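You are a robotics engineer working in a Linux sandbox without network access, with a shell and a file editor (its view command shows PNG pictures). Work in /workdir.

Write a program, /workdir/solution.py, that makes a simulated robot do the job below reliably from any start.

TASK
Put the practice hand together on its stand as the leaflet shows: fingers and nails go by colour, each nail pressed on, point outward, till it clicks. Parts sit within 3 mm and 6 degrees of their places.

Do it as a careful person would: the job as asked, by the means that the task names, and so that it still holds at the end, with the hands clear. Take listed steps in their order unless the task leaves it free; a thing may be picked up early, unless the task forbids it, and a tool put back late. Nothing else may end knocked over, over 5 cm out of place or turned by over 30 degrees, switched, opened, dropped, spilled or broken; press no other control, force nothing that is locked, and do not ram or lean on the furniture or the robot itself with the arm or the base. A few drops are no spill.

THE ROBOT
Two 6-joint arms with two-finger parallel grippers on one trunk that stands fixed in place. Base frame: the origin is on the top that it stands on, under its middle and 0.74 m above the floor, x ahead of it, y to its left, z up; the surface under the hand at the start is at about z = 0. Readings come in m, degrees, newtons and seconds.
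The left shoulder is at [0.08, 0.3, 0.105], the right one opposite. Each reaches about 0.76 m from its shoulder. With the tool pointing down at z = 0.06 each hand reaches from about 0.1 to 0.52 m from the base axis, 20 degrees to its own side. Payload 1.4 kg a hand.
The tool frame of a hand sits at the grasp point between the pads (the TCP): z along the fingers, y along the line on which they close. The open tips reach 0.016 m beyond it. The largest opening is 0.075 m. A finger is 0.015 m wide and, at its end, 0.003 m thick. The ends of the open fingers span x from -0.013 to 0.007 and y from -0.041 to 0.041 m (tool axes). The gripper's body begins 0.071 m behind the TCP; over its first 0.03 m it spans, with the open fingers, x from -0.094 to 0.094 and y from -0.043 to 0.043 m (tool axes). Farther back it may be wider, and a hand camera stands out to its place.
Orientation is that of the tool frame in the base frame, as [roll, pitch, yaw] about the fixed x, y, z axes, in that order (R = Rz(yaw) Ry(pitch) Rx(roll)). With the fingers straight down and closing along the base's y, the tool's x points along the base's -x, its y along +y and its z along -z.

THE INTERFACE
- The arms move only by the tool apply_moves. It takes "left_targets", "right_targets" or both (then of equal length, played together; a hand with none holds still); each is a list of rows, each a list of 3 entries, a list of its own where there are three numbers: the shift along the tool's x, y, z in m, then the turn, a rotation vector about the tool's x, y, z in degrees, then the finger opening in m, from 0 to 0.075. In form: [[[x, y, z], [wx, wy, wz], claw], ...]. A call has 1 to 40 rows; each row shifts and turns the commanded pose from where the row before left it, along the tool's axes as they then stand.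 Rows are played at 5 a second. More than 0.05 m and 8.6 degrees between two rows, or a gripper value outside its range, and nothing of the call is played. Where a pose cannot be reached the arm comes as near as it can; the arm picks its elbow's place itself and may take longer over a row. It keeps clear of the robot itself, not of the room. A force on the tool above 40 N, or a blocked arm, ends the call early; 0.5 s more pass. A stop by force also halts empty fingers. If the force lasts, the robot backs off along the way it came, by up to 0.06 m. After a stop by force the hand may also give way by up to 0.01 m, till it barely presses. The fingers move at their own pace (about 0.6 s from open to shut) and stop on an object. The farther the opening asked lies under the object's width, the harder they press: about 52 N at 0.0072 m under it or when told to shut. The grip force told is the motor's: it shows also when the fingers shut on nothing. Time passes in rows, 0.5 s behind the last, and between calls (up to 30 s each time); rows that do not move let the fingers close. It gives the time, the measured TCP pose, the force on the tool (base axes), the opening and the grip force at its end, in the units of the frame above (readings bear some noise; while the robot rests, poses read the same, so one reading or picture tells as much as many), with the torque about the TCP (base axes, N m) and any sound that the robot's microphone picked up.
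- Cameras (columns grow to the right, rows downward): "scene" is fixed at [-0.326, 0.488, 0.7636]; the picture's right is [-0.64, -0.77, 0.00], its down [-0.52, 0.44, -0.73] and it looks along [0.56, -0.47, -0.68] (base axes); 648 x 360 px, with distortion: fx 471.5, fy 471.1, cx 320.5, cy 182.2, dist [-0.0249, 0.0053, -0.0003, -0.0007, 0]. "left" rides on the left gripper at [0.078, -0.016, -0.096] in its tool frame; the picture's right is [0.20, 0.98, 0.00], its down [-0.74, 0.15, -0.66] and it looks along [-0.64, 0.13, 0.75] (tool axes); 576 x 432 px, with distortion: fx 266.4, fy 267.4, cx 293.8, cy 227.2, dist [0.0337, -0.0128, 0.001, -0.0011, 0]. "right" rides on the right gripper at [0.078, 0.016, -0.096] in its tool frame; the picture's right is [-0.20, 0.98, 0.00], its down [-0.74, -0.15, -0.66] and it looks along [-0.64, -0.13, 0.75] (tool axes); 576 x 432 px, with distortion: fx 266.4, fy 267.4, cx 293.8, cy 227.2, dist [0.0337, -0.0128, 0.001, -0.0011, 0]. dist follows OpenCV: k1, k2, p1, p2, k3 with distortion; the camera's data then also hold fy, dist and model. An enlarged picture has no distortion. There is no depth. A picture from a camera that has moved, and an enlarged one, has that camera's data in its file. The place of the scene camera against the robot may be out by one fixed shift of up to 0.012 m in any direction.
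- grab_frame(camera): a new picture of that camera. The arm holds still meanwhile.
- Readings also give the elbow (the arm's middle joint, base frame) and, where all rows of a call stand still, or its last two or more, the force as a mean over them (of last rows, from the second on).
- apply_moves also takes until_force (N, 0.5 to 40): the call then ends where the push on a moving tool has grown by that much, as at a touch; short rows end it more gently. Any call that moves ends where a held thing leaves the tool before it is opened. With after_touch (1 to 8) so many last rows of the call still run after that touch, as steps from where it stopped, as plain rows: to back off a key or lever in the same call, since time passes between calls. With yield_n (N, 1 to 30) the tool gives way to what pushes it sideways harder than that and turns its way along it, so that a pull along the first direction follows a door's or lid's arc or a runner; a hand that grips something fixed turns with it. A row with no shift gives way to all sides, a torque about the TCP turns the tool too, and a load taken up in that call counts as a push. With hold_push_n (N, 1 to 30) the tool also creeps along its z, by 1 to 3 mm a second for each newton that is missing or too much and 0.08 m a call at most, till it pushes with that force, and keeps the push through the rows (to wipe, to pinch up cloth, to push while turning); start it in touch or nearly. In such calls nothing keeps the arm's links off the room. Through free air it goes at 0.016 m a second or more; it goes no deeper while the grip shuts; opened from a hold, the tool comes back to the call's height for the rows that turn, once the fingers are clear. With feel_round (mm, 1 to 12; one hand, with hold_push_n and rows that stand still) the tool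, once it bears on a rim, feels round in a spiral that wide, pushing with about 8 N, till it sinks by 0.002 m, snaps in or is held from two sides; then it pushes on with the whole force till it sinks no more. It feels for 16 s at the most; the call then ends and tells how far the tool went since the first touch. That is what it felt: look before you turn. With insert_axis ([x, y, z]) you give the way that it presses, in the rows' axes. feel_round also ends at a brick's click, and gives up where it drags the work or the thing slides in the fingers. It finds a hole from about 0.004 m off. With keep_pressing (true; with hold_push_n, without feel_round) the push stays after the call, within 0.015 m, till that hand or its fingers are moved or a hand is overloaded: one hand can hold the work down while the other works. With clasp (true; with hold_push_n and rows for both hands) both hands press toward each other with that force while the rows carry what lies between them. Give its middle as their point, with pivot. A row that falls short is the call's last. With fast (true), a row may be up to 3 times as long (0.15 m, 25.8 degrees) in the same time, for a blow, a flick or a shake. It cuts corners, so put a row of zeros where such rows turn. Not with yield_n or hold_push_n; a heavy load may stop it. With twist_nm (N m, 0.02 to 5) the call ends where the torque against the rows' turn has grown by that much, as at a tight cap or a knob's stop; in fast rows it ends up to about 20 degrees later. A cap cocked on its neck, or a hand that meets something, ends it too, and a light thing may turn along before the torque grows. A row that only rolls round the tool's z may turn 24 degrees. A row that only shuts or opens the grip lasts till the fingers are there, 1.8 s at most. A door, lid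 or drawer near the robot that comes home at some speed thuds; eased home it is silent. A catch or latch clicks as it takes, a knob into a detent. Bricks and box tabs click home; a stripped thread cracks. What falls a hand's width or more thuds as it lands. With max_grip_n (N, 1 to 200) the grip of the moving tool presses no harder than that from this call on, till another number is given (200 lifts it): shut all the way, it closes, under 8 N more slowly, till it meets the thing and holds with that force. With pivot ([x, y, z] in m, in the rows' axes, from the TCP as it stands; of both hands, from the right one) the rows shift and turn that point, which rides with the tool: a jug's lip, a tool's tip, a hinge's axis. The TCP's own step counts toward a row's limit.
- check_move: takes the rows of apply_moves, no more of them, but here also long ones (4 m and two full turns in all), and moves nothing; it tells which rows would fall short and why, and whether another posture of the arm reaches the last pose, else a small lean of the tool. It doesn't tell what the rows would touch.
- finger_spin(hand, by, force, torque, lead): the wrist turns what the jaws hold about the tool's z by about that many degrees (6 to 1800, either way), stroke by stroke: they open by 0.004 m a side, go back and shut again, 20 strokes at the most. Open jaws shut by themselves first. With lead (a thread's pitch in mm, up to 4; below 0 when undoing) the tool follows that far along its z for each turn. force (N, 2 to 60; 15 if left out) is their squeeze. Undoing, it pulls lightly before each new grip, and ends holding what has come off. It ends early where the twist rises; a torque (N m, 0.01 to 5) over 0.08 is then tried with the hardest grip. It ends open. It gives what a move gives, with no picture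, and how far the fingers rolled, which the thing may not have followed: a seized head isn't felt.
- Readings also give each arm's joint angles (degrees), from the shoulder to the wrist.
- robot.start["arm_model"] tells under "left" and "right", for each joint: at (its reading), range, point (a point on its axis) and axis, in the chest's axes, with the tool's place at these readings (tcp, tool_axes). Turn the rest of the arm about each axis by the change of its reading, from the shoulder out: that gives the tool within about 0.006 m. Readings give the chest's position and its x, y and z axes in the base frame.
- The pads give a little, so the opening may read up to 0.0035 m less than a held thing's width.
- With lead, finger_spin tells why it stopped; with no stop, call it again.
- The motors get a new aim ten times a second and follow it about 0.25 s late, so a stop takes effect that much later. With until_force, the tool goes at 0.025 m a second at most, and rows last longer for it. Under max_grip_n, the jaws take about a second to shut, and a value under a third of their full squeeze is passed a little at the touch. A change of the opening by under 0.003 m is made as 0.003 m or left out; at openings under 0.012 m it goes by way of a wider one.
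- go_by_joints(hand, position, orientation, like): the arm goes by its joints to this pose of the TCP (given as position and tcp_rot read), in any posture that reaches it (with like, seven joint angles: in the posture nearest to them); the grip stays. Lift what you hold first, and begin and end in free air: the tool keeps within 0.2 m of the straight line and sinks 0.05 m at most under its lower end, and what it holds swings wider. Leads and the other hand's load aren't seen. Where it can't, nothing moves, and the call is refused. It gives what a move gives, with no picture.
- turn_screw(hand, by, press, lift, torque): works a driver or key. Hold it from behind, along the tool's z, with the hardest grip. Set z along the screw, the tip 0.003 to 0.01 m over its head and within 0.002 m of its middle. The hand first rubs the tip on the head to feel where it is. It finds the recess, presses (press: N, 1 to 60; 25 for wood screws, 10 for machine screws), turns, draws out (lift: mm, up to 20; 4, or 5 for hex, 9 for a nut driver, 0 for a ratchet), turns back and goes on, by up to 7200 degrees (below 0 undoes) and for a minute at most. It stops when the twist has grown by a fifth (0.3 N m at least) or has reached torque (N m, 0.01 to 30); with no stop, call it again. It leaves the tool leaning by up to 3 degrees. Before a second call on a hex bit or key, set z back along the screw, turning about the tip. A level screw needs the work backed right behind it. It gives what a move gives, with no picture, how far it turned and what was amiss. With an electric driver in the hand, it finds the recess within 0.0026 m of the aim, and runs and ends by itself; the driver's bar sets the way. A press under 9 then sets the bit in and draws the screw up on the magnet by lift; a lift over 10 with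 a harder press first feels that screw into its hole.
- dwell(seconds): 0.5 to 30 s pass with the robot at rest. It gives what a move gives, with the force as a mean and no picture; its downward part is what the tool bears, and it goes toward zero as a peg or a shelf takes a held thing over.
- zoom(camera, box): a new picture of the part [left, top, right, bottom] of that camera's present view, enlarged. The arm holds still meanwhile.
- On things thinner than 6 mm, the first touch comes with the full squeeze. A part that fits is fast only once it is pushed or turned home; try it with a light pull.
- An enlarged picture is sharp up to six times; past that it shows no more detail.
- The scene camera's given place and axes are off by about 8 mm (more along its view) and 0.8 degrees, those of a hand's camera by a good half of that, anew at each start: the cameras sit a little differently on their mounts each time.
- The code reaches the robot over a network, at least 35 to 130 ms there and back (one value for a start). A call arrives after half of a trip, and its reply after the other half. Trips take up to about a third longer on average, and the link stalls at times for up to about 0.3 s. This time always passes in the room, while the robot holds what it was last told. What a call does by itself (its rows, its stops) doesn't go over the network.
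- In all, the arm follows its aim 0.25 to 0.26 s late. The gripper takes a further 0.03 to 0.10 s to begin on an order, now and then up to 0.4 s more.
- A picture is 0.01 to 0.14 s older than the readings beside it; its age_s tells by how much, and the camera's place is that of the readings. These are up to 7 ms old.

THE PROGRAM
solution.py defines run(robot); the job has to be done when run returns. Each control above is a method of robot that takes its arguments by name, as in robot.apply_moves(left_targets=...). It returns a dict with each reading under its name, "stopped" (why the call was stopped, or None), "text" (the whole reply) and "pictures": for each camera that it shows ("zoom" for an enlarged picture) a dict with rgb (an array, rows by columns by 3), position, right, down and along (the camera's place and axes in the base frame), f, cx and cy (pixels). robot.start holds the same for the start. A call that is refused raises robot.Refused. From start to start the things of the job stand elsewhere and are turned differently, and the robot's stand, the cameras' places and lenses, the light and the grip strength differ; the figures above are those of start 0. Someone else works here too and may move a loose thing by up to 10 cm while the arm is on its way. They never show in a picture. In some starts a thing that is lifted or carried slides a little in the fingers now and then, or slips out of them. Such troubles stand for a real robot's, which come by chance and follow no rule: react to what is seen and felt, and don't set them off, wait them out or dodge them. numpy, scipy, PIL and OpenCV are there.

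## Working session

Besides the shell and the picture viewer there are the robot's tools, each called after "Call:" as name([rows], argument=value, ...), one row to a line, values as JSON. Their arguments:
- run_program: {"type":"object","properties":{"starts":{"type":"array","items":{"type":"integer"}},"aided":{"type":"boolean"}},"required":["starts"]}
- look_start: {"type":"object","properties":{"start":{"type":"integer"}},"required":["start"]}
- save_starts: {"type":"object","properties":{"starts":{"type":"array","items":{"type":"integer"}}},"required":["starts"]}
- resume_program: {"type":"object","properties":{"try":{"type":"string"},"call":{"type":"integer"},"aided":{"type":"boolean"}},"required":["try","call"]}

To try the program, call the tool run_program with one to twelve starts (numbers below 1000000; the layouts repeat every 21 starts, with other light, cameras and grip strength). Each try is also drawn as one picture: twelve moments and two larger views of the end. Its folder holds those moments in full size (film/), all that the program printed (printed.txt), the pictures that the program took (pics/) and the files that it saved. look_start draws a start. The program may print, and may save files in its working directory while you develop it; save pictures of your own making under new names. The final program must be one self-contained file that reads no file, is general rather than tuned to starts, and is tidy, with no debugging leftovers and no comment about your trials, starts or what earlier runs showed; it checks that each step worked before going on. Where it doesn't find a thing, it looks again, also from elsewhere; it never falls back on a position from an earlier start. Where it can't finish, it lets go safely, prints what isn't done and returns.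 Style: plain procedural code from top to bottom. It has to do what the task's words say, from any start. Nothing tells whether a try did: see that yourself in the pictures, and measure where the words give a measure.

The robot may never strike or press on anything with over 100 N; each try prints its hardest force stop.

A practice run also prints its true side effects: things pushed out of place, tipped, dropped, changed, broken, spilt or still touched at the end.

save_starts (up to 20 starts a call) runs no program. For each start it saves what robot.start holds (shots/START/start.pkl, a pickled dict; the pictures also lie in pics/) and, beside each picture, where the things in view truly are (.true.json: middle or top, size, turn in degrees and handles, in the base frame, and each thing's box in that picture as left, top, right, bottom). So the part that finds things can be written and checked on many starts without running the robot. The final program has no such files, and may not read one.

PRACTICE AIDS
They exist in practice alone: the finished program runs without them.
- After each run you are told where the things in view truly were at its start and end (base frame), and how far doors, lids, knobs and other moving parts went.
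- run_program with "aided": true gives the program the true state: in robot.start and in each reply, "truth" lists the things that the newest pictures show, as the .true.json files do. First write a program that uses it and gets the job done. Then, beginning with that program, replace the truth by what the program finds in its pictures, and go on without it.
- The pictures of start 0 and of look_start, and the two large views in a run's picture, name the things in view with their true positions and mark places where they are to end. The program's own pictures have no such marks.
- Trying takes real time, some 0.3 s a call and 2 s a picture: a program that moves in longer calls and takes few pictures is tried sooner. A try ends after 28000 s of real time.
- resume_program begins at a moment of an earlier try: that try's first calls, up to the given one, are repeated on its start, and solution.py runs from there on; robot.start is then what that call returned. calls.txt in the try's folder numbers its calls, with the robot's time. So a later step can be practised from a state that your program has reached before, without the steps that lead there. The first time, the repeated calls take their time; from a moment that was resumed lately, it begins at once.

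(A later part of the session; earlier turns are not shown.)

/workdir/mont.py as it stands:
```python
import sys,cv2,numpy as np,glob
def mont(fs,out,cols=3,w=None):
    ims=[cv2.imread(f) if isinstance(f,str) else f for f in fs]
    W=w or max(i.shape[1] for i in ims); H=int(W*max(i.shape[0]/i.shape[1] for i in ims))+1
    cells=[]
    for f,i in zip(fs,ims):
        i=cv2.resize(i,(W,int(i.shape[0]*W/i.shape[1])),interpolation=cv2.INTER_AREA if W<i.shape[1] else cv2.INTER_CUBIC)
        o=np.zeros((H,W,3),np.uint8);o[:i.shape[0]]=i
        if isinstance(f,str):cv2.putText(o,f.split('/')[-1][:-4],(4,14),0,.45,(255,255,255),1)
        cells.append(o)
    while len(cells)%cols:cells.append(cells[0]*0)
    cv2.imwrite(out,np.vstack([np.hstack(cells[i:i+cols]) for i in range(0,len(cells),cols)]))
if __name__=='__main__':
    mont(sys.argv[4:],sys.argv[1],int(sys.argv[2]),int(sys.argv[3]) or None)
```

View /workdir/v/b.png

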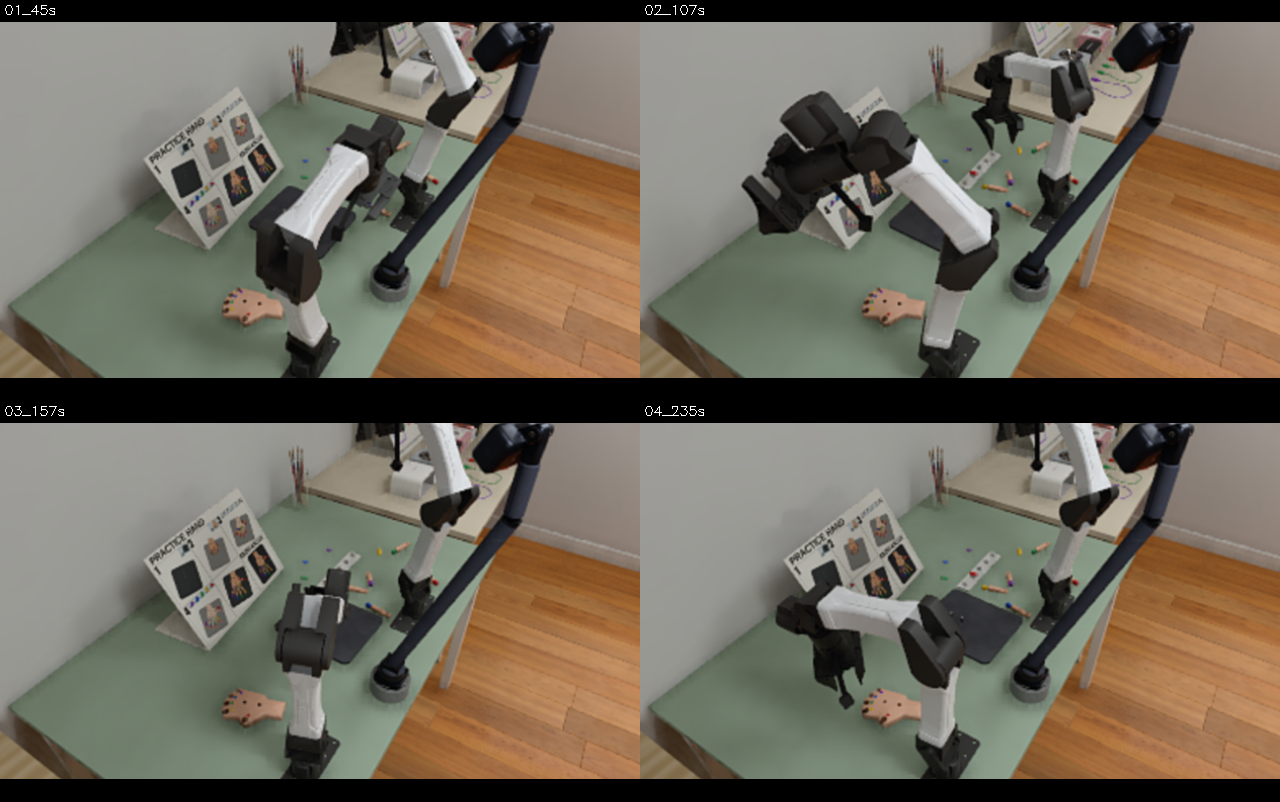

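Call:
run_program(starts=[608,611,612,614,615,616,617,619,620,622,623,626])

```text
start 608: the program ran to its end; ended at 1315 s after 1110 calls; force stops 0; side effects: none; picture: runs/078_start608/film.png
truly, at the start (base frame, m): hand stand middle [0.323, -0.007, 0.015], turned 90.0 degrees; practice palm middle [0.327, 0.226, 0.011], turned 9.0 degrees; red ball thumb middle [0.429, -0.23, 0.008], turned 6.0 degrees; yellow ball finger middle [0.132, -0.167, 0.008], turned 166.0 degrees; green ball finger middle [0.207, -0.424, 0.008], turned -59.0 degrees; blue ball finger middle [0.126, -0.044, 0.008], turned 177.0 degrees; purple ball finger middle [0.224, -0.272, 0.008], turned 109.0 degrees; red almond nail middle [0.281, -0.179, 0.006], turned 110.0 degrees; yellow almond nail middle [0.209, -0.341, 0.006], turned 135.0 degrees; green almond nail middle [0.348, -0.144, 0.006], turned -30.0 degrees; blue almond nail middle [0.24, -0.191, 0.006], turned -75.0 degrees; purple almond nail middle [0.287, -0.246, 0.006], turned 22.0 degrees; tip holder middle [0.35, -0.272, 0.01], turned 90.0 degrees; leaflet middle [0.6, -0.039, 0.133], turned -91.0 degrees; art brush middle [0.705, -0.535, 0.125], turned 5.0 degrees; tall glass middle [0.69, -0.549, 0.075], turned -90.0 degrees
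truly, at the end (base frame, m): hand stand middle [0.324, -0.008, 0.015], turned 90.0 degrees; practice palm middle [0.366, -0.007, 0.023], turned 89.0 degrees; blue ball finger middle [0.27, 0.023, 0.02], turned 76.0 degrees; purple ball finger middle [0.292, 0.048, 0.02], turned 58.0 degrees; purple almond nail middle [0.269, 0.063, 0.022], turned 57.0 degrees
Setback after 466 s: the yellow finger did not go in.
The hand is together.

start 611: the program ran to its end; ended at 1945 s after 1416 calls; force stops 0; side effects: none; picture: runs/078_start611/film.png
truly, at the start (base frame, m): hand stand middle [0.494, -0.021, 0.015], turned -3.0 degrees; practice palm middle [0.744, -0.133, 0.011], turned 49.0 degrees; red ball thumb middle [0.187, 0.056, 0.008], turned -98.0 degrees; yellow ball finger middle [0.297, 0.069, 0.008], turned 108.0 degrees; green ball finger middle [0.135, 0.162, 0.008], turned 3.0 degrees; blue ball finger middle [0.415, 0.202, 0.008], turned 62.0 degrees; purple ball finger middle [0.211, 0.197, 0.008], turned 159.0 degrees; red almond nail middle [0.29, 0.0, 0.006], turned -93.0 degrees; yellow almond nail middle [0.124, 0.13, 0.009], turned -98.0 degrees; green almond nail middle [0.346, -0.074, 0.02], turned -4.0 degrees; blue almond nail middle [0.287, -0.08, 0.011], turned -167.0 degrees; purple almond nail middle [0.236, -0.015, 0.006], turned -154.0 degrees; leaflet middle [0.446, -0.352, 0.133], turned -178.0 degrees; tip holder middle [0.254, -0.072, 0.01], turned -4.0 degrees
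truly, at the end (base frame, m): hand stand middle [0.494, -0.021, 0.015], turned -3.0 degrees; practice palm middle [0.493, -0.064, 0.023], turned -1.0 degrees; red ball thumb middle [0.433, -0.042, 0.02], turned 59.0 degrees; yellow ball finger middle [0.458, 0.028, 0.02], turned 21.0 degrees; green ball finger middle [0.491, 0.04, 0.02], turned 3.0 degrees; blue ball finger middle [0.524, 0.032, 0.02], turned -16.0 degrees; purple ball finger middle [0.55, 0.009, 0.02], turned -33.0 degrees; red almond nail middle [0.412, -0.029, 0.022], turned 58.0 degrees; yellow almond nail middle [0.446, 0.06, 0.022], turned 21.0 degrees; green almond nail middle [0.489, 0.079, 0.022], turned 3.0 degrees; blue almond nail middle [0.534, 0.066, 0.023], turned -15.0 degrees; purple almond nail middle [0.565, 0.032, 0.023], turned -34.0 degrees; leaflet middle [0.446, -0.352, 0.133], turned -178.0 degrees
Setback after 178 s: something is in the way of the right hand.
Setback after 1368 s: the blue finger is not where it was.
Setback after 1456 s: the left arm cannot reach.
Setback after 1510 s: something is in the way of the left hand.
Setback after 1736 s: the purple finger is not where it was.
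The hand is together.

start 612: the program ran to its end; ended at 1090 s after 857 calls; force stops 0; side effects: none; picture: runs/078_start612/film.png
truly, at the start (base frame, m): hand stand middle [0.34, -0.091, 0.015], turned 91.0 degrees; practice palm middle [0.126, 0.129, 0.011], turned -6.0 degrees; red ball thumb middle [0.333, -0.534, 0.008], turned 134.0 degrees; yellow ball finger middle [0.261, -0.27, 0.008], turned 26.0 degrees; green ball finger middle [0.157, -0.534, 0.008], turned -19.0 degrees; blue ball finger middle [0.169, -0.258, 0.008], turned 102.0 degrees; purple ball finger middle [0.244, -0.429, 0.008], turned 14.0 degrees; red almond nail middle [0.472, -0.32, 0.006], turned 30.0 degrees; yellow almond nail middle [0.461, -0.372, 0.006], turned -22.0 degrees; green almond nail middle [0.487, -0.264, 0.006], turned 7.0 degrees; blue almond nail middle [0.248, -0.348, 0.006], turned -155.0 degrees; purple almond nail middle [0.295, -0.445, 0.006], turned 51.0 degrees; tip holder middle [0.347, -0.355, 0.01], turned 90.0 degrees; leaflet middle [0.609, 0.003, 0.133], turned -89.0 degrees
truly, at the end (base frame, m): hand stand middle [0.379, -0.035, 0.015], turned 90.0 degrees; practice palm middle [0.421, -0.034, 0.023], turned 89.0 degrees; red ball thumb middle [0.401, -0.095, 0.02], turned 152.0 degrees; yellow ball finger middle [0.329, -0.072, 0.02], turned 113.0 degrees; green ball finger middle [0.316, -0.039, 0.02], turned 95.0 degrees; blue ball finger middle [0.324, -0.006, 0.02], turned 78.0 degrees; purple ball finger middle [0.347, 0.021, 0.02], turned 57.0 degrees; red almond nail middle [0.389, -0.116, 0.023], turned 150.0 degrees; yellow almond nail middle [0.298, -0.086, 0.022], turned 115.0 degrees; green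 almond nail middle [0.277, -0.043, 0.023], turned 94.0 degrees; blue almond nail middle [0.29, 0.001, 0.023], turned 77.0 degrees; purple almond nail middle [0.324, 0.036, 0.023], turned 57.0 degrees; tip holder middle [0.347, -0.355, 0.01], turned 90.0 degrees
The hand is together.

start 614: the program ran to its end; ended at 1482 s after 1154 calls; force stops 0; side effects: none; picture: runs/078_start614/film.png
truly, at the start (base frame, m): hand stand middle [0.291, 0.148, 0.015], turned -94.0 degrees; practice palm middle [0.331, 0.398, 0.011], turned -25.0 degrees; red ball thumb middle [0.127, -0.064, 0.008], turned 8.0 degrees; yellow ball finger middle [0.125, -0.002, 0.008], turned 89.0 degrees; green ball finger middle [0.24, -0.364, 0.008], turned -67.0 degrees; blue ball finger middle [0.234, -0.008, 0.008], turned 104.0 degrees; purple ball finger middle [0.055, -0.113, 0.008], turned 59.0 degrees; red almond nail middle [0.307, -0.125, 0.006], turned -9.0 degrees; yellow almond nail middle [0.437, -0.271, 0.006], turned 164.0 degrees; green almond nail middle [0.245, -0.108, 0.006], turned -126.0 degrees; blue almond nail middle [0.375, -0.093, 0.011], turned 108.0 degrees; purple almond nail middle [0.159, -0.163, 0.006], turned -148.0 degrees; tip holder middle [0.37, -0.108, 0.01], turned 82.0 degrees; leaflet middle [0.56, 0.117, 0.133], turned -84.0 degrees; tall glass middle [0.64, -0.449, 0.075], turned -90.0 degrees; art brush middle [0.655, -0.435, 0.125], turned 5.0 degrees
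truly, at the end (base frame, m): hand stand middle [0.291, 0.148, 0.015], turned -94.0 degrees; practice palm middle [0.249, 0.15, 0.023], turned -94.0 degrees; red ball thumb middle [0.274, 0.209, 0.02], turned -32.0 degrees; yellow ball finger middle [0.342, 0.181, 0.02], turned -71.0 degrees; green ball finger middle [0.353, 0.148, 0.02], turned -88.0 degrees; blue ball finger middle [0.343, 0.114, 0.02], turned -108.0 degrees; purple ball finger middle [0.318, 0.09, 0.02], turned -127.0 degrees; red almond nail middle [0.286, 0.23, 0.023], turned -32.0 degrees; yellow almond nail middle [0.374, 0.192, 0.023], turned -71.0 degrees; green almond nail middle [0.391, 0.149, 0.023], turned -88.0 degrees; blue almond nail middle [0.377, 0.103, 0.022], turned -107.0 degrees; purple almond nail middle [0.34, 0.073, 0.023], turned -127.0 degrees
Setback after 976 s: the yellow nail did not go in.
The hand is together.

start 615: the program ran to its end; ended at 1327 s after 1116 calls; force stops 0; side effects: none; picture: runs/078_start615/film.png
truly, at the start (base frame, m): hand stand middle [0.498, -0.061, 0.015], turned 1.0 degrees; practice palm middle [0.736, -0.002, 0.011], turned 46.0 degrees; red ball thumb middle [0.15, -0.21, 0.008], turned 40.0 degrees; yellow ball finger middle [0.384, 0.168, 0.008], turned 20.0 degrees; green ball finger middle [0.164, 0.081, 0.008], turned -179.0 degrees; blue ball finger middle [0.36, 0.056, 0.008], turned 3.0 degrees; purple ball finger middle [0.276, 0.128, 0.008], turned 83.0 degrees; red almond nail middle [0.291, -0.043, 0.02], turned 0.0 degrees; yellow almond nail middle [0.086, 0.0, 0.006], turned 163.0 degrees; green almond nail middle [0.316, -0.125, 0.006], turned -169.0 degrees; blue almond nail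 middle [0.245, -0.043, 0.02], turned 0.0 degrees; purple almond nail middle [0.277, 0.057, 0.006], turned 119.0 degrees; leaflet middle [0.455, -0.334, 0.133], turned -173.0 degrees; tip holder middle [0.245, -0.047, 0.01], turned 0.0 degrees
truly, at the end (base frame, m): hand stand middle [0.498, -0.061, 0.015], turned 1.0 degrees; practice palm middle [0.499, -0.103, 0.023], turned 1.0 degrees; red ball thumb middle [0.438, -0.084, 0.02], turned 64.0 degrees; yellow ball finger middle [0.46, -0.012, 0.02], turned 24.0 degrees; green ball finger middle [0.494, 0.001, 0.02], turned 3.0 degrees; blue ball finger middle [0.525, -0.006, 0.02], turned -11.0 degrees; purple ball finger middle [0.553, -0.028, 0.02], turned -31.0 degrees; red almond nail middle [0.416, -0.073, 0.023], turned 64.0 degrees; yellow almond nail middle [0.445, 0.019, 0.023], turned 24.0 degrees; green almond nail middle [0.492, 0.04, 0.022], turned 4.0 degrees; blue almond nail middle [0.532, 0.028, 0.022], turned -10.0 degrees; purple almond nail middle [0.568, -0.005, 0.023], turned -28.0 degrees; leaflet middle [0.455, -0.334, 0.133], turned -173.0 degrees
Setback after 783 s: the yellow finger is not where it was.
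The hand is together.

start 616: the program ran to its end; ended at 1559 s after 1160 calls; force stops 0; side effects: none; picture: runs/078_start616/film.png
truly, at the start (base frame, m): hand stand middle [0.48, -0.054, 0.015], turned -1.0 degrees; practice palm middle [0.72, -0.03, 0.011], turned -162.0 degrees; red ball thumb middle [0.04, 0.078, 0.008], turned 95.0 degrees; yellow ball finger middle [0.289, 0.07, 0.008], turned 0.0 degrees; green ball finger middle [0.142, 0.179, 0.008], turned -53.0 degrees; blue ball finger middle [0.369, 0.141, 0.008], turned 115.0 degrees; purple ball finger middle [0.21, 0.059, 0.008], turned 169.0 degrees; red almond nail middle [0.293, 0.142, 0.006], turned -117.0 degrees; yellow almond nail middle [0.156, 0.01, 0.006], turned 57.0 degrees; green almond nail middle [0.339, 0.041, 0.006], turned -22.0 degrees; blue almond nail middle [0.238, -0.005, 0.006], turned 26.0 degrees; purple almond nail middle [0.174, -0.036, 0.005], turned -72.0 degrees; leaflet middle [0.59, -0.332, 0.133], turned 172.0 degrees; tip holder middle [0.217, -0.074, 0.01], turned -7.0 degrees
truly, at the end (base frame, m): hand stand middle [0.48, -0.054, 0.015], turned -1.0 degrees; practice palm middle [0.48, -0.097, 0.023], turned 0.0 degrees; red ball thumb middle [0.42, -0.076, 0.02], turned 61.0 degrees; yellow ball finger middle [0.443, -0.006, 0.02], turned 23.0 degrees; green ball finger middle [0.477, 0.007, 0.02], turned 3.0 degrees; blue ball finger middle [0.509, 0.0, 0.02], turned -14.0 degrees; purple ball finger middle [0.535, -0.022, 0.02], turned -32.0 degrees; red almond nail middle [0.398, -0.064, 0.022], turned 62.0 degrees; yellow almond nail middle [0.43, 0.026, 0.023], turned 20.0 degrees; green almond nail middle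 [0.475, 0.046, 0.023], turned 4.0 degrees; blue almond nail middle [0.517, 0.034, 0.023], turned -14.0 degrees; purple almond nail middle [0.55, 0.001, 0.022], turned -32.0 degrees; leaflet middle [0.59, -0.332, 0.133], turned 172.0 degrees
Setback after 553 s: the jaws missed the green finger.
Setback after 587 s: the right arm stopped short.
Setback after 588 s: the right arm stopped short.
Setback after 1330 s: something is in the way of the right hand.
The hand is together.

start 617: the program ran to its end; ended at 1331 s after 983 calls; force stops 0; side effects: none; picture: runs/078_start617/film.png
truly, at the start (base frame, m): hand stand middle [0.348, 0.148, 0.015], turned 83.0 degrees; practice palm middle [0.224, 0.454, 0.011], turned 153.0 degrees; red ball thumb middle [0.23, -0.118, 0.008], turned 44.0 degrees; yellow ball finger middle [0.251, -0.046, 0.008], turned -72.0 degrees; green ball finger middle [0.144, -0.245, 0.008], turned 21.0 degrees; blue ball finger middle [0.081, -0.02, 0.008], turned 10.0 degrees; purple ball finger middle [0.173, -0.039, 0.008], turned -173.0 degrees; red almond nail middle [0.381, -0.062, 0.006], turned -88.0 degrees; yellow almond nail middle [0.454, -0.121, 0.006], turned -83.0 degrees; green almond nail middle [0.343, -0.013, 0.02], turned 90.0 degrees; blue almond nail middle [0.32, -0.158, 0.006], turned -103.0 degrees; purple almond nail middle [0.524, -0.086, 0.006], turned -152.0 degrees; leaflet middle [0.629, 0.271, 0.133], turned -85.0 degrees; tip holder middle [0.347, -0.105, 0.01], turned 90.0 degrees; tall glass middle [0.69, -0.399, 0.075], turned -90.0 degrees; art brush middle [0.705, -0.385, 0.125], turned 5.0 degrees
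truly, at the end (base frame, m): hand stand middle [0.348, 0.148, 0.015], turned 83.0 degrees; practice palm middle [0.391, 0.143, 0.023], turned 82.0 degrees; red ball thumb middle [0.361, 0.086, 0.02], turned 142.0 degrees; yellow ball finger middle [0.295, 0.118, 0.02], turned 105.0 degrees; green ball finger middle [0.287, 0.153, 0.02], turned 87.0 degrees; blue ball finger middle [0.299, 0.185, 0.02], turned 70.0 degrees; purple ball finger middle [0.326, 0.208, 0.02], turned 49.0 degrees; red almond nail middle [0.346, 0.067, 0.022], turned 142.0 degrees; yellow almond nail middle [0.262, 0.109, 0.022], turned 104.0 degrees; green almond nail middle [0.249, 0.155, 0.023], turned 85.0 degrees; blue almond nail middle [0.266, 0.197, 0.023], turned 69.0 degrees; purple almond nail middle [0.305, 0.226, 0.022], turned 50.0 degrees
Setback after 415 s: the jaws missed the green finger.
The hand is together.

start 619: the program ran to its end; ended at 1622 s after 1312 calls; force stops 0; side effects: none; picture: runs/078_start619/film.png
truly, at the start (base frame, m): hand stand middle [0.372, 0.131, 0.015], turned -84.0 degrees; practice palm middle [0.337, 0.381, 0.011], turned -68.0 degrees; red ball thumb middle [0.361, -0.351, 0.008], turned 87.0 degrees; yellow ball finger middle [0.219, -0.109, 0.008], turned 92.0 degrees; green ball finger middle [0.029, -0.118, 0.008], turned 86.0 degrees; blue ball finger middle [0.196, -0.04, 0.008], turned 73.0 degrees; purple ball finger middle [0.26, -0.203, 0.008], turned -53.0 degrees; red almond nail middle [0.266, -0.057, 0.006], turned -5.0 degrees; green almond nail middle [0.439, -0.093, 0.006], turned 3.0 degrees; blue almond nail middle [0.399, -0.112, 0.006], turned -177.0 degrees; purple almond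 nail middle [0.343, -0.201, 0.02], turned 90.0 degrees; tip holder middle [0.347, -0.155, 0.01], turned 90.0 degrees; leaflet middle [0.654, 0.165, 0.133], turned -90.0 degrees; tall glass middle [0.69, -0.449, 0.075], turned -90.0 degrees; art brush middle [0.705, -0.435, 0.125], turned 5.0 degrees; art brush middle [0.697, -0.468, 0.126], turned -72.0 degrees
truly, at the end (base frame, m): hand stand middle [0.376, 0.206, 0.015], turned -83.0 degrees; practice palm middle [0.334, 0.2, 0.023], turned -83.0 degrees; red ball thumb middle [0.345, 0.263, 0.02], turned -20.0 degrees; yellow ball finger middle [0.42, 0.249, 0.02], turned -61.0 degrees; green ball finger middle [0.436, 0.22, 0.02], turned -77.0 degrees; blue ball finger middle [0.433, 0.186, 0.02], turned -95.0 degrees; purple ball finger middle [0.415, 0.155, 0.02], turned -115.0 degrees; red almond nail middle [0.354, 0.286, 0.023], turned -19.0 degrees; yellow almond nail middle [0.45, 0.265, 0.022], turned -61.0 degrees; green almond nail middle [0.473, 0.228, 0.023], turned -76.0 degrees; blue almond nail middle [0.468, 0.183, 0.023], turned -95.0 degrees; purple almond nail middle [0.439, 0.144, 0.022], turned -113.0 degrees
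Setback after 730 s: the yellow nail slipped out of the jaws.
Setback after 1025 s: the yellow nail did not go in.
Setback after 1232 s: the green finger is not where it was.
The hand is together.

start 620: the program ran to its end; ended at 1720 s after 1404 calls; force stops 0; side effects: none; picture: runs/078_start620/film.png
truly, at the start (base frame, m): hand stand middle [0.342, 0.127, 0.015], turned 96.0 degrees; practice palm middle [0.215, 0.363, 0.011], turned -43.0 degrees; red ball thumb middle [0.137, 0.159, 0.008], turned -165.0 degrees; yellow ball finger middle [0.207, -0.107, 0.008], turned -85.0 degrees; green ball finger middle [0.208, -0.314, 0.008], turned 154.0 degrees; blue ball finger middle [0.205, -0.049, 0.008], turned -58.0 degrees; purple ball finger middle [0.252, -0.157, 0.008], turned 103.0 degrees; red almond nail middle [0.428, -0.068, 0.006], turned -52.0 degrees; yellow almond nail middle [0.354, -0.289, 0.006], turned -170.0 degrees; green almond nail middle [0.277, -0.031, 0.006], turned -124.0 degrees; blue almond nail middle [0.295, -0.159, 0.006], turned 162.0 degrees; purple almond nail middle [0.215, -0.208, 0.006], turned -27.0 degrees; tip holder middle [0.343, -0.16, 0.01], turned 85.0 degrees; leaflet middle [0.656, 0.131, 0.133], turned -92.0 degrees; tall glass middle [0.69, -0.449, 0.075], turned -90.0 degrees; art brush middle [0.705, -0.435, 0.125], turned 5.0 degrees
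truly, at the end (base frame, m): hand stand middle [0.342, 0.127, 0.015], turned 96.0 degrees; practice palm middle [0.384, 0.132, 0.023], turned 96.0 degrees; red ball thumb middle [0.369, 0.07, 0.02], turned 156.0 degrees; yellow ball finger middle [0.297, 0.087, 0.02], turned 117.0 degrees; green ball finger middle [0.281, 0.118, 0.02], turned 99.0 degrees; blue ball finger middle [0.285, 0.151, 0.02], turned 83.0 degrees; purple ball finger middle [0.305, 0.179, 0.02], turned 63.0 degrees; red almond nail middle [0.36, 0.048, 0.022], turned 156.0 degrees; yellow almond nail middle [0.266, 0.071, 0.023], turned 118.0 degrees; green almond nail middle [0.242, 0.112, 0.022], turned 97.0 degrees; blue almond nail middle [0.25, 0.155, 0.023], turned 81.0 degrees; purple almond nail middle [0.28, 0.192, 0.023], turned 60.0 degrees
The hand is together.

start 622: the program ran to its end; ended at 1520 s after 1339 calls; force stops 0; side effects: none; picture: runs/078_start622/film.png
truly, at the start (base frame, m): hand stand middle [0.364, -0.204, 0.015], turned 133.0 degrees; practice palm middle [0.218, 0.024, 0.011], turned 67.0 degrees; red ball thumb middle [0.679, -0.539, 0.008], turned 129.0 degrees; yellow ball finger middle [0.395, -0.441, 0.008], turned 111.0 degrees; green ball finger middle [0.569, -0.578, 0.008], turned -88.0 degrees; blue ball finger middle [0.271, -0.399, 0.008], turned 113.0 degrees; purple ball finger middle [0.464, -0.508, 0.008], turned -136.0 degrees; red almond nail middle [0.469, -0.395, 0.006], turned -51.0 degrees; yellow almond nail middle [0.616, -0.529, 0.006], turned -162.0 degrees; blue almond nail middle [0.494, -0.454, 0.006], turned 35.0 degrees; purple almond nail middle [0.547, -0.431, 0.006], turned 168.0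 degrees; leaflet middle [0.484, 0.039, 0.133], turned -46.0 degrees; cotton bud pot middle [0.065, 0.631, 0.048], turned -45.0 degrees
truly, at the end (base frame, m): hand stand middle [0.371, -0.211, 0.015], turned 136.0 degrees; practice palm middle [0.4, -0.179, 0.023], turned 137.0 degrees; red ball thumb middle [0.431, -0.235, 0.02], turned -159.0 degrees; yellow ball finger middle [0.366, -0.271, 0.02], turned 160.0 degrees; green ball finger middle [0.333, -0.259, 0.02], turned 141.0 degrees; blue ball finger middle [0.313, -0.23, 0.02], turned 124.0 degrees; purple ball finger middle [0.31, -0.196, 0.02], turned 106.0 degrees; red almond nail middle [0.44, -0.258, 0.023], turned -160.0 degrees; yellow almond nail middle [0.354, -0.304, 0.023], turned 159.0 degrees; green almond nail middle [0.308, -0.289, 0.023], turned 141.0 degrees; blue almond nail middle [0.284, -0.25, 0.023], turned 123.0 degrees; purple almond nail middle [0.283, -0.204, 0.022], turned 106.0 degrees
Setback after 173 s: something is in the way of the right hand.
Setback after 183 s: something is in the way of the right hand.
Setback after 207 s: the right arm was held up.
Setback after 369 s: the palm is not where it was.
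Setback after 520 s: the yellow finger did not go in.
Setback after 1277 s: the jaws missed the purple nail.
The hand is together.

start 623: the program ran to its end; ended at 1792 s after 1315 calls; force stops 1, the hardest at 53 N; side effects: none; picture: runs/078_start623/film.png
truly, at the start (base frame, m): hand stand middle [0.493, -0.023, 0.015], turned 0.0 degrees; practice palm middle [0.749, 0.09, 0.011], turned -125.0 degrees; red ball thumb middle [0.299, 0.193, 0.008], turned -104.0 degrees; yellow ball finger middle [0.285, 0.077, 0.008], turned -11.0 degrees; green ball finger middle [0.098, 0.055, 0.008], turned -92.0 degrees; blue ball finger middle [0.465, 0.18, 0.008], turned 4.0 degrees; purple ball finger middle [0.353, 0.062, 0.008], turned 174.0 degrees; red almond nail middle [0.344, -0.116, 0.006], turned 39.0 degrees; yellow almond nail middle [0.228, -0.128, 0.006], turned 136.0 degrees; green almond nail middle [0.373, -0.039, 0.006], turned 23.0 degrees; blue almond nail middle [0.234, 0.049, 0.006], turned -94.0 degrees; purple almond nail middle [0.168, -0.139, 0.006], turned -123.0 degrees; leaflet middle [0.536, -0.321, 0.133], turned -170.0 degrees; tip holder middle [0.245, -0.047, 0.01], turned 0.0 degrees
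truly, at the end (base frame, m): hand stand middle [0.493, -0.023, 0.015], turned 0.0 degrees; practice palm middle [0.493, -0.067, 0.023], turned 1.0 degrees; red ball thumb middle [0.432, -0.047, 0.02], turned 63.0 degrees; yellow ball finger middle [0.454, 0.024, 0.02], turned 23.0 degrees; green ball finger middle [0.486, 0.038, 0.02], turned 5.0 degrees; blue ball finger middle [0.52, 0.031, 0.02], turned -12.0 degrees; purple ball finger middle [0.547, 0.009, 0.02], turned -29.0 degrees; red almond nail middle [0.411, -0.036, 0.023], turned 63.0 degrees; yellow almond nail middle [0.44, 0.055, 0.022], turned 23.0 degrees; green almond nail middle [0.483, 0.076, 0.023], turned 4.0 degrees; blue almond nail middle [0.527, 0.065, 0.022], turned -13.0 degrees; purple almond nail middle [0.56, 0.032, 0.023], turned -30.0 degrees; leaflet middle [0.536, -0.321, 0.133], turned -170.0 degrees
Setback after 728 s: the jaws missed the red nail.
Setback after 756 s: something is in the way of the right hand.
Setback after 847 s: the red nail slipped out of the jaws.
Setback after 1590 s: the right arm stopped short.
Setback after 1624 s: the left arm stopped short.
The hand is together.

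start 626: the program ran to its end; ended at 1069 s after 849 calls; force stops 0; side effects: none; picture: runs/078_start626/film.png
truly, at the start (base frame, m): hand stand middle [0.398, -0.196, 0.015], turned 134.0 degrees; practice palm middle [0.243, -0.004, 0.011], turned -39.0 degrees; red ball thumb middle [0.53, -0.506, 0.008], turned 168.0 degrees; yellow ball finger middle [0.313, -0.398, 0.008], turned 168.0 degrees; green ball finger middle [0.484, -0.632, 0.008], turned 143.0 degrees; blue ball finger middle [0.357, -0.492, 0.008], turned 47.0 degrees; purple ball finger middle [0.438, -0.459, 0.008], turned 156.0 degrees; red almond nail middle [0.532, -0.329, 0.02], turned 135.0 degrees; yellow almond nail middle [0.718, -0.337, 0.006], turned 110.0 degrees; green almond nail middle [0.484, -0.392, 0.006], turned 169.0 degrees; blue almond nail middle [0.599, -0.219, 0.006], turned -139.0 degrees; purple almond nail middle [0.564, -0.445, 0.006], turned -130.0 degrees; leaflet middle [0.556, 0.057, 0.133], turned -44.0 degrees; cotton bud pot middle [0.065, 0.631, 0.048], turned -45.0 degrees
truly, at the end (base frame, m): hand stand middle [0.399, -0.196, 0.015], turned 134.0 degrees; practice palm middle [0.429, -0.165, 0.023], turned 134.0 degrees; red ball thumb middle [0.457, -0.223, 0.02], turned -164.0 degrees; yellow ball finger middle [0.39, -0.256, 0.02], turned 158.0 degrees; green ball finger middle [0.358, -0.241, 0.02], turned 139.0 degrees; blue ball finger middle [0.34, -0.212, 0.02], turned 121.0 degrees; purple ball finger middle [0.338, -0.177, 0.02], turned 103.0 degrees; red almond nail middle [0.463, -0.247, 0.022], turned -163.0 degrees; yellow almond nail middle [0.377, -0.288, 0.022], turned 157.0 degrees; green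 almond nail middle [0.333, -0.27, 0.023], turned 138.0 degrees; blue almond nail middle [0.309, -0.23, 0.023], turned 120.0 degrees; purple almond nail middle [0.311, -0.183, 0.023], turned 102.0 degrees
The hand is together.
```

```bash
cd /workdir && cmp solution.py release_9.py && echo same && cat > e078.txt <<'EOF'
608: 324 -8 15 90, 366 -7 23 89, -, -, -, 270 23 20 76, 292 48 20 58, -, -, -, -, 269 63 22 57
611: 494 -21 15 -3, 493 -64 23 -1, 433 -42 20 59, 458 28 20 21, 491 40 20 3, 524 32 20 -16, 550 9 20 -33, 412 -29 22 58, 446 60 22 21, 489 79 22 3, 534 66 23 -15, 565 32 23 -34
612: 379 -35 15 90, 421 -34 23 89, 401 -95 20 152, 329 -72 20 113, 316 -39 20 95, 324 -6 20 78, 347 21 20 57, 389 -116 23 150, 298 -86 22 115, 277 -43 23 94, 290 1 23 77, 324 36 23 57
614: 291 148 15 -94, 249 150 23 -94, 274 209 20 -32, 342 181 20 -71, 353 148 20 -88, 343 114 20 -108, 318 90 20 -127, 286 230 23 -32, 374 192 23 -71, 391 149 23 -88, 377 103 22 -107, 340 73 23 -127
615: 498 -61 15 1, 499 -103 23 1, 438 -84 20 64, 460 -12 20 24, 494 1 20 3, 525 -6 20 -11, 553 -28 20 -31, 416 -73 23 64, 445 19 23 24, 492 40 22 4, 532 28 22 -10, 568 -5 23 -28
616: 480 -54 15 -1, 480 -97 23 0, 420 -76 20 61, 443 -6 20 23, 477 7 20 3, 509 0 20 -14, 535 -22 20 -32, 398 -64 22 62, 430 26 23 20, 475 46 23 4, 517 34 23 -14, 550 1 22 -32
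617: 348 148 15 83, 391 143 23 82, 361 86 20 142, 295 118 20 105, 287 153 20 87, 299 185 20 70, 326 208 20 49, 346 67 22 142, 262 109 22 104, 249 155 23 85, 266 197 23 69, 305 226 22 50
619: 376 206 15 -83, 334 200 23 -83, 345 263 20 -20, 420 249 20 -61, 436 220 20 -77, 433 186 20 -95, 415 155 20 -115, 354 286 23 -19, 450 265 22 -61, 473 228 23 -76, 468 183 23 -95, 439 144 22 -113
620: 342 127 15 96, 384 132 23 96, 369 70 20 156, 297 87 20 117, 281 118 20 99, 285 151 20 83, 305 179 20 63, 360 48 22 156, 266 71 23 118, 242 112 22 97, 250 155 23 81, 280 192 23 60
622: 371 -211 15 136, 400 -179 23 137, 431 -235 20 -159, 366 -271 20 160, 333 -259 20 141, 313 -230 20 124, 310 -196 20 106, 440 -258 23 -160, 354 -304 23 159, 308 -289 23 141, 284 -250 23 123, 283 -204 22 106
623: 493 -23 15 0, 493 -67 23 1, 432 -47 20 63, 454 24 20 23, 486 38 20 5, 520 31 20 -12, 547 9 20 -29, 411 -36 23 63, 440 55 22 23, 483 76 23 4, 527 65 22 -13, 560 32 23 -30
626: 399 -196 15 134, 429 -165 23 134, 457 -223 20 -164, 390 -256 20 158, 358 -241 20 139, 340 -212 20 121, 338 -177 20 103, 463 -247 22 -163, 377 -288 22 157, 333 -270 23 138, 309 -230 23 120, 311 -183 23 102
EOF
python3 ends.py e078.txt; python3 mont.py v/a.png 6 320 $(ls runs/078_start608/pics/*.png | sort -t/ -k4 -n | tail -12)
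echo slips; grep -c "slipped" runs/07[78]_*/printed.txt | grep -v ":0"; echo bumps; grep -c -E "in the way|held up|stopped short" runs/07[78]_*/printed.txt | grep -v ":0"
grep -n -i -E "\bstart [0-9]|trial|earlier run|debug|TODO|pickle|\.load\(|imwrite|\.save" solution.py | head; grep -n -E "^(import|from) |print\(" solution.py; head -20 solution.py
```

```text
same
608 P 0.8/-1 F nan/+nan nan/+nan nan/+nan 0.3/-0 2.0/+1 N nan/+nan nan/+nan nan/+nan nan/+nan 0.5/-1 | worst 2.0 mm 1 deg z 22.0 22.0
611 P 0.2/+2 F 1.4/-2 1.3/-0 1.2/-0 1.1/-2 0.3/-0 N 0.4/-1 0.4/-0 0.2/+0 0.3/+1 0.1/-1 | worst 1.4 mm 2 deg z 22.0 23.0
612 P 0.8/-1 F 1.3/+1 1.8/+2 2.0/+2 2.1/+2 2.0/-0 N 0.8/-2 0.9/+2 0.6/-1 1.0/-1 0.1/-0 | worst 2.1 mm 2 deg z 22.0 23.0
614 P 0.9/+0 F 1.3/-0 0.5/+1 0.2/+2 1.2/-1 1.3/-1 N 1.0/+0 0.7/+0 1.2/+0 0.1/+1 0.5/+0 | worst 1.3 mm 2 deg z 22.0 23.0
615 P 1.4/-0 F 0.7/+1 0.8/+1 1.9/-2 0.6/+1 0.3/-0 N 0.3/-0 1.1/-0 0.2/+1 1.0/+1 1.0/+3 | worst 1.9 mm 3 deg z 22.0 23.0
616 P 0.6/+1 F 1.4/-1 0.8/+1 2.0/-1 0.8/-1 0.9/+0 N 0.7/+1 0.5/-3 0.2/+1 0.9/+0 0.5/+0 | worst 2.0 mm 3 deg z 22.0 23.0
617 P 1.1/-1 F 2.2/-2 0.7/+1 0.6/+0 0.6/+1 0.8/-1 N 0.2/-0 0.3/-1 1.1/-2 0.5/-1 0.3/+1 | worst 2.2 mm 2 deg z 22.0 23.0
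619 P 0.7/+0 F 1.4/+1 0.5/-0 2.4/+1 2.3/+1 1.2/+0 N 0.7/+1 0.7/-0 1.4/+1 0.5/+0 1.0/+2 | worst 2.4 mm 2 deg z 22.0 23.0
620 P 0.9/+0 F 1.8/-2 2.2/-1 1.9/-2 1.1/-0 0.8/-1 N 1.0/-0 0.4/+1 0.3/-2 0.5/-2 0.8/-3 | worst 2.2 mm 3 deg z 22.0 23.0
622 P 0.1/+1 F 0.7/+2 0.5/+1 0.6/-0 0.6/-0 1.4/+1 N 0.3/-1 0.6/-1 0.6/-0 0.6/-1 0.8/+0 | worst 1.4 mm 2 deg z 22.0 23.0
623 P 1.7/+1 F 1.5/-0 0.8/-0 1.1/-1 0.9/-0 0.9/+2 N 0.7/-0 0.9/+0 1.1/-1 1.0/-1 1.0/-1 | worst 1.7 mm 2 deg z 22.0 23.0
626 P 0.3/+0 F 1.1/-0 0.6/+2 0.3/+0 0.2/-0 1.0/+1 N 0.9/+1 0.1/-1 0.9/-1 0.6/-1 0.3/-1 | worst 1.1 mm 2 deg z 22.0 23.0
slips
runs/077_start606/printed.txt:1
runs/077_start607/printed.txt:2
runs/077_start618/printed.txt:2
runs/078_start619/printed.txt:1
runs/078_start623/printed.txt:1
bumps
runs/077_start606/printed.txt:2
runs/077_start607/printed.txt:1
runs/077_start610/printed.txt:1
runs/077_start613/printed.txt:2
runs/078_start611/printed.txt:2
runs/078_start616/printed.txt:3
runs/078_start622/printed.txt:3
runs/078_start623/printed.txt:3
879:        trials = shift(*combinations(span, span, span)) @ expected
881:        pixels = project(view, carry(trials, line.points))
883:        fit = fit_outline(job, view, arm.jaws, expected, prior, trials[np.minimum(steps, 0.15).sum(1).argmax()])
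1578:        trials = nudged(poses[:, None], steps)
1579:        scores = coverage(evidence, body, trials.reshape(-1, 4, 4)).reshape(len(poses), -1)
1580:        poses = trials[np.arange(len(poses)), scores.argmax(1)]
2488:    trials = job.random.uniform(low, high, (len(sites), 1500, 6))
2490:        along, up, turns, leans, tilts, spare = np.moveaxis(trials, -1, 0)
2496:        kept = np.take_along_axis(trials, np.argsort(-ranks)[:, :12, None], 1)
2498:        trials = np.hstack([kept, np.clip(np.repeat(kept, 20, 1) + steps, low, high)])
6:from types import SimpleNamespace as Record
8:import cv2
9:import numpy as np
10:from scipy.interpolate import PchipInterpolator
11:from scipy.linalg import block_diag
12:from scipy.ndimage import grey_dilation
13:from scipy.spatial import ConvexHull
14:from scipy.spatial.transform import Rotation
2758:            print(f"Setback after {job.time:.0f} s: {setback}.")
2845:    print("Not in place: " + ", ".join(missing) + "." if missing else "The hand is together.")
"""Put the practice hand together on its stand: palm, then fingers, then nails.

Poses are 4x4 matrices in metres. One Kalman filter holds the arms' joint errors, the
cameras' mounts and the poses of all things; every picture of a known shape refines it.
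"""
from types import SimpleNamespace as Record

import cv2
import numpy as np
from scipy.interpolate import PchipInterpolator
from scipy.linalg import block_diag
from scipy.ndimage import grey_dilation
from scipy.spatial import ConvexHull
from scipy.spatial.transform import Rotation

MM = 0.001
DEG = np.pi / 180
X, Y, Z = 0, 1, 2
UP = np.array([0.0, 0.0, 1.0])
```

View /workdir/v/a.png

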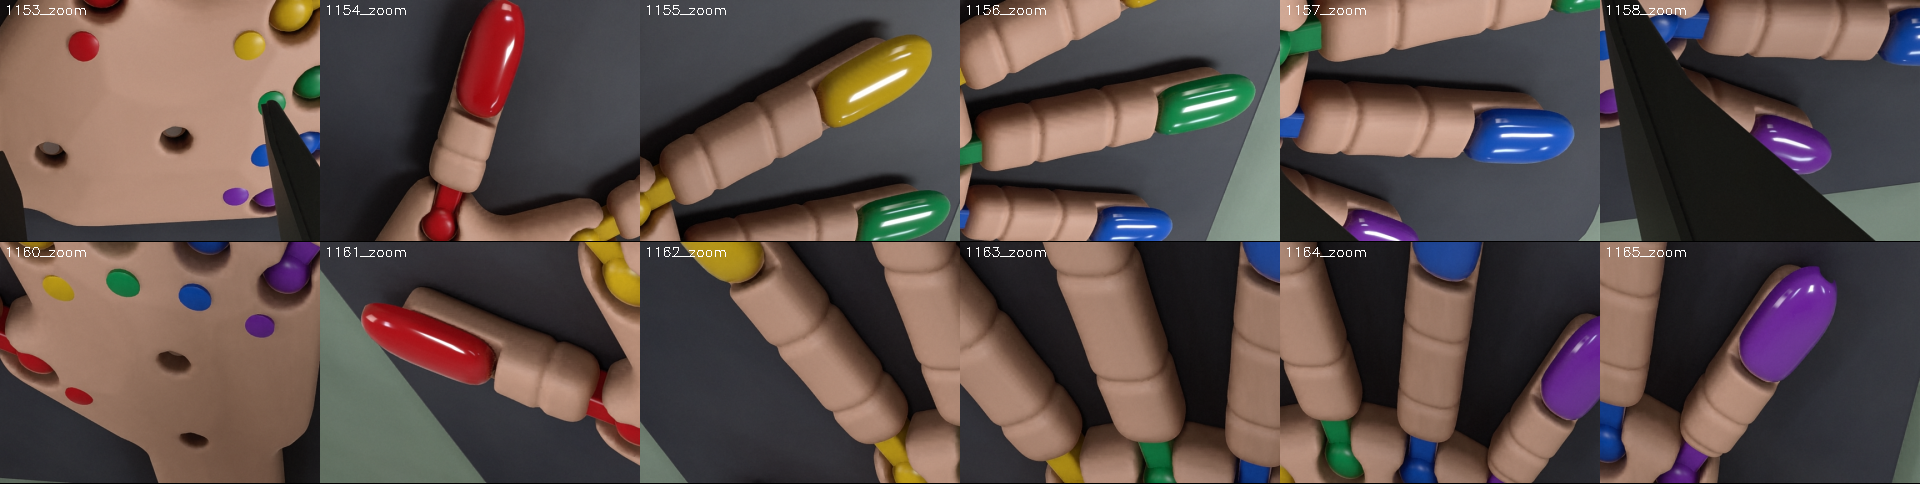

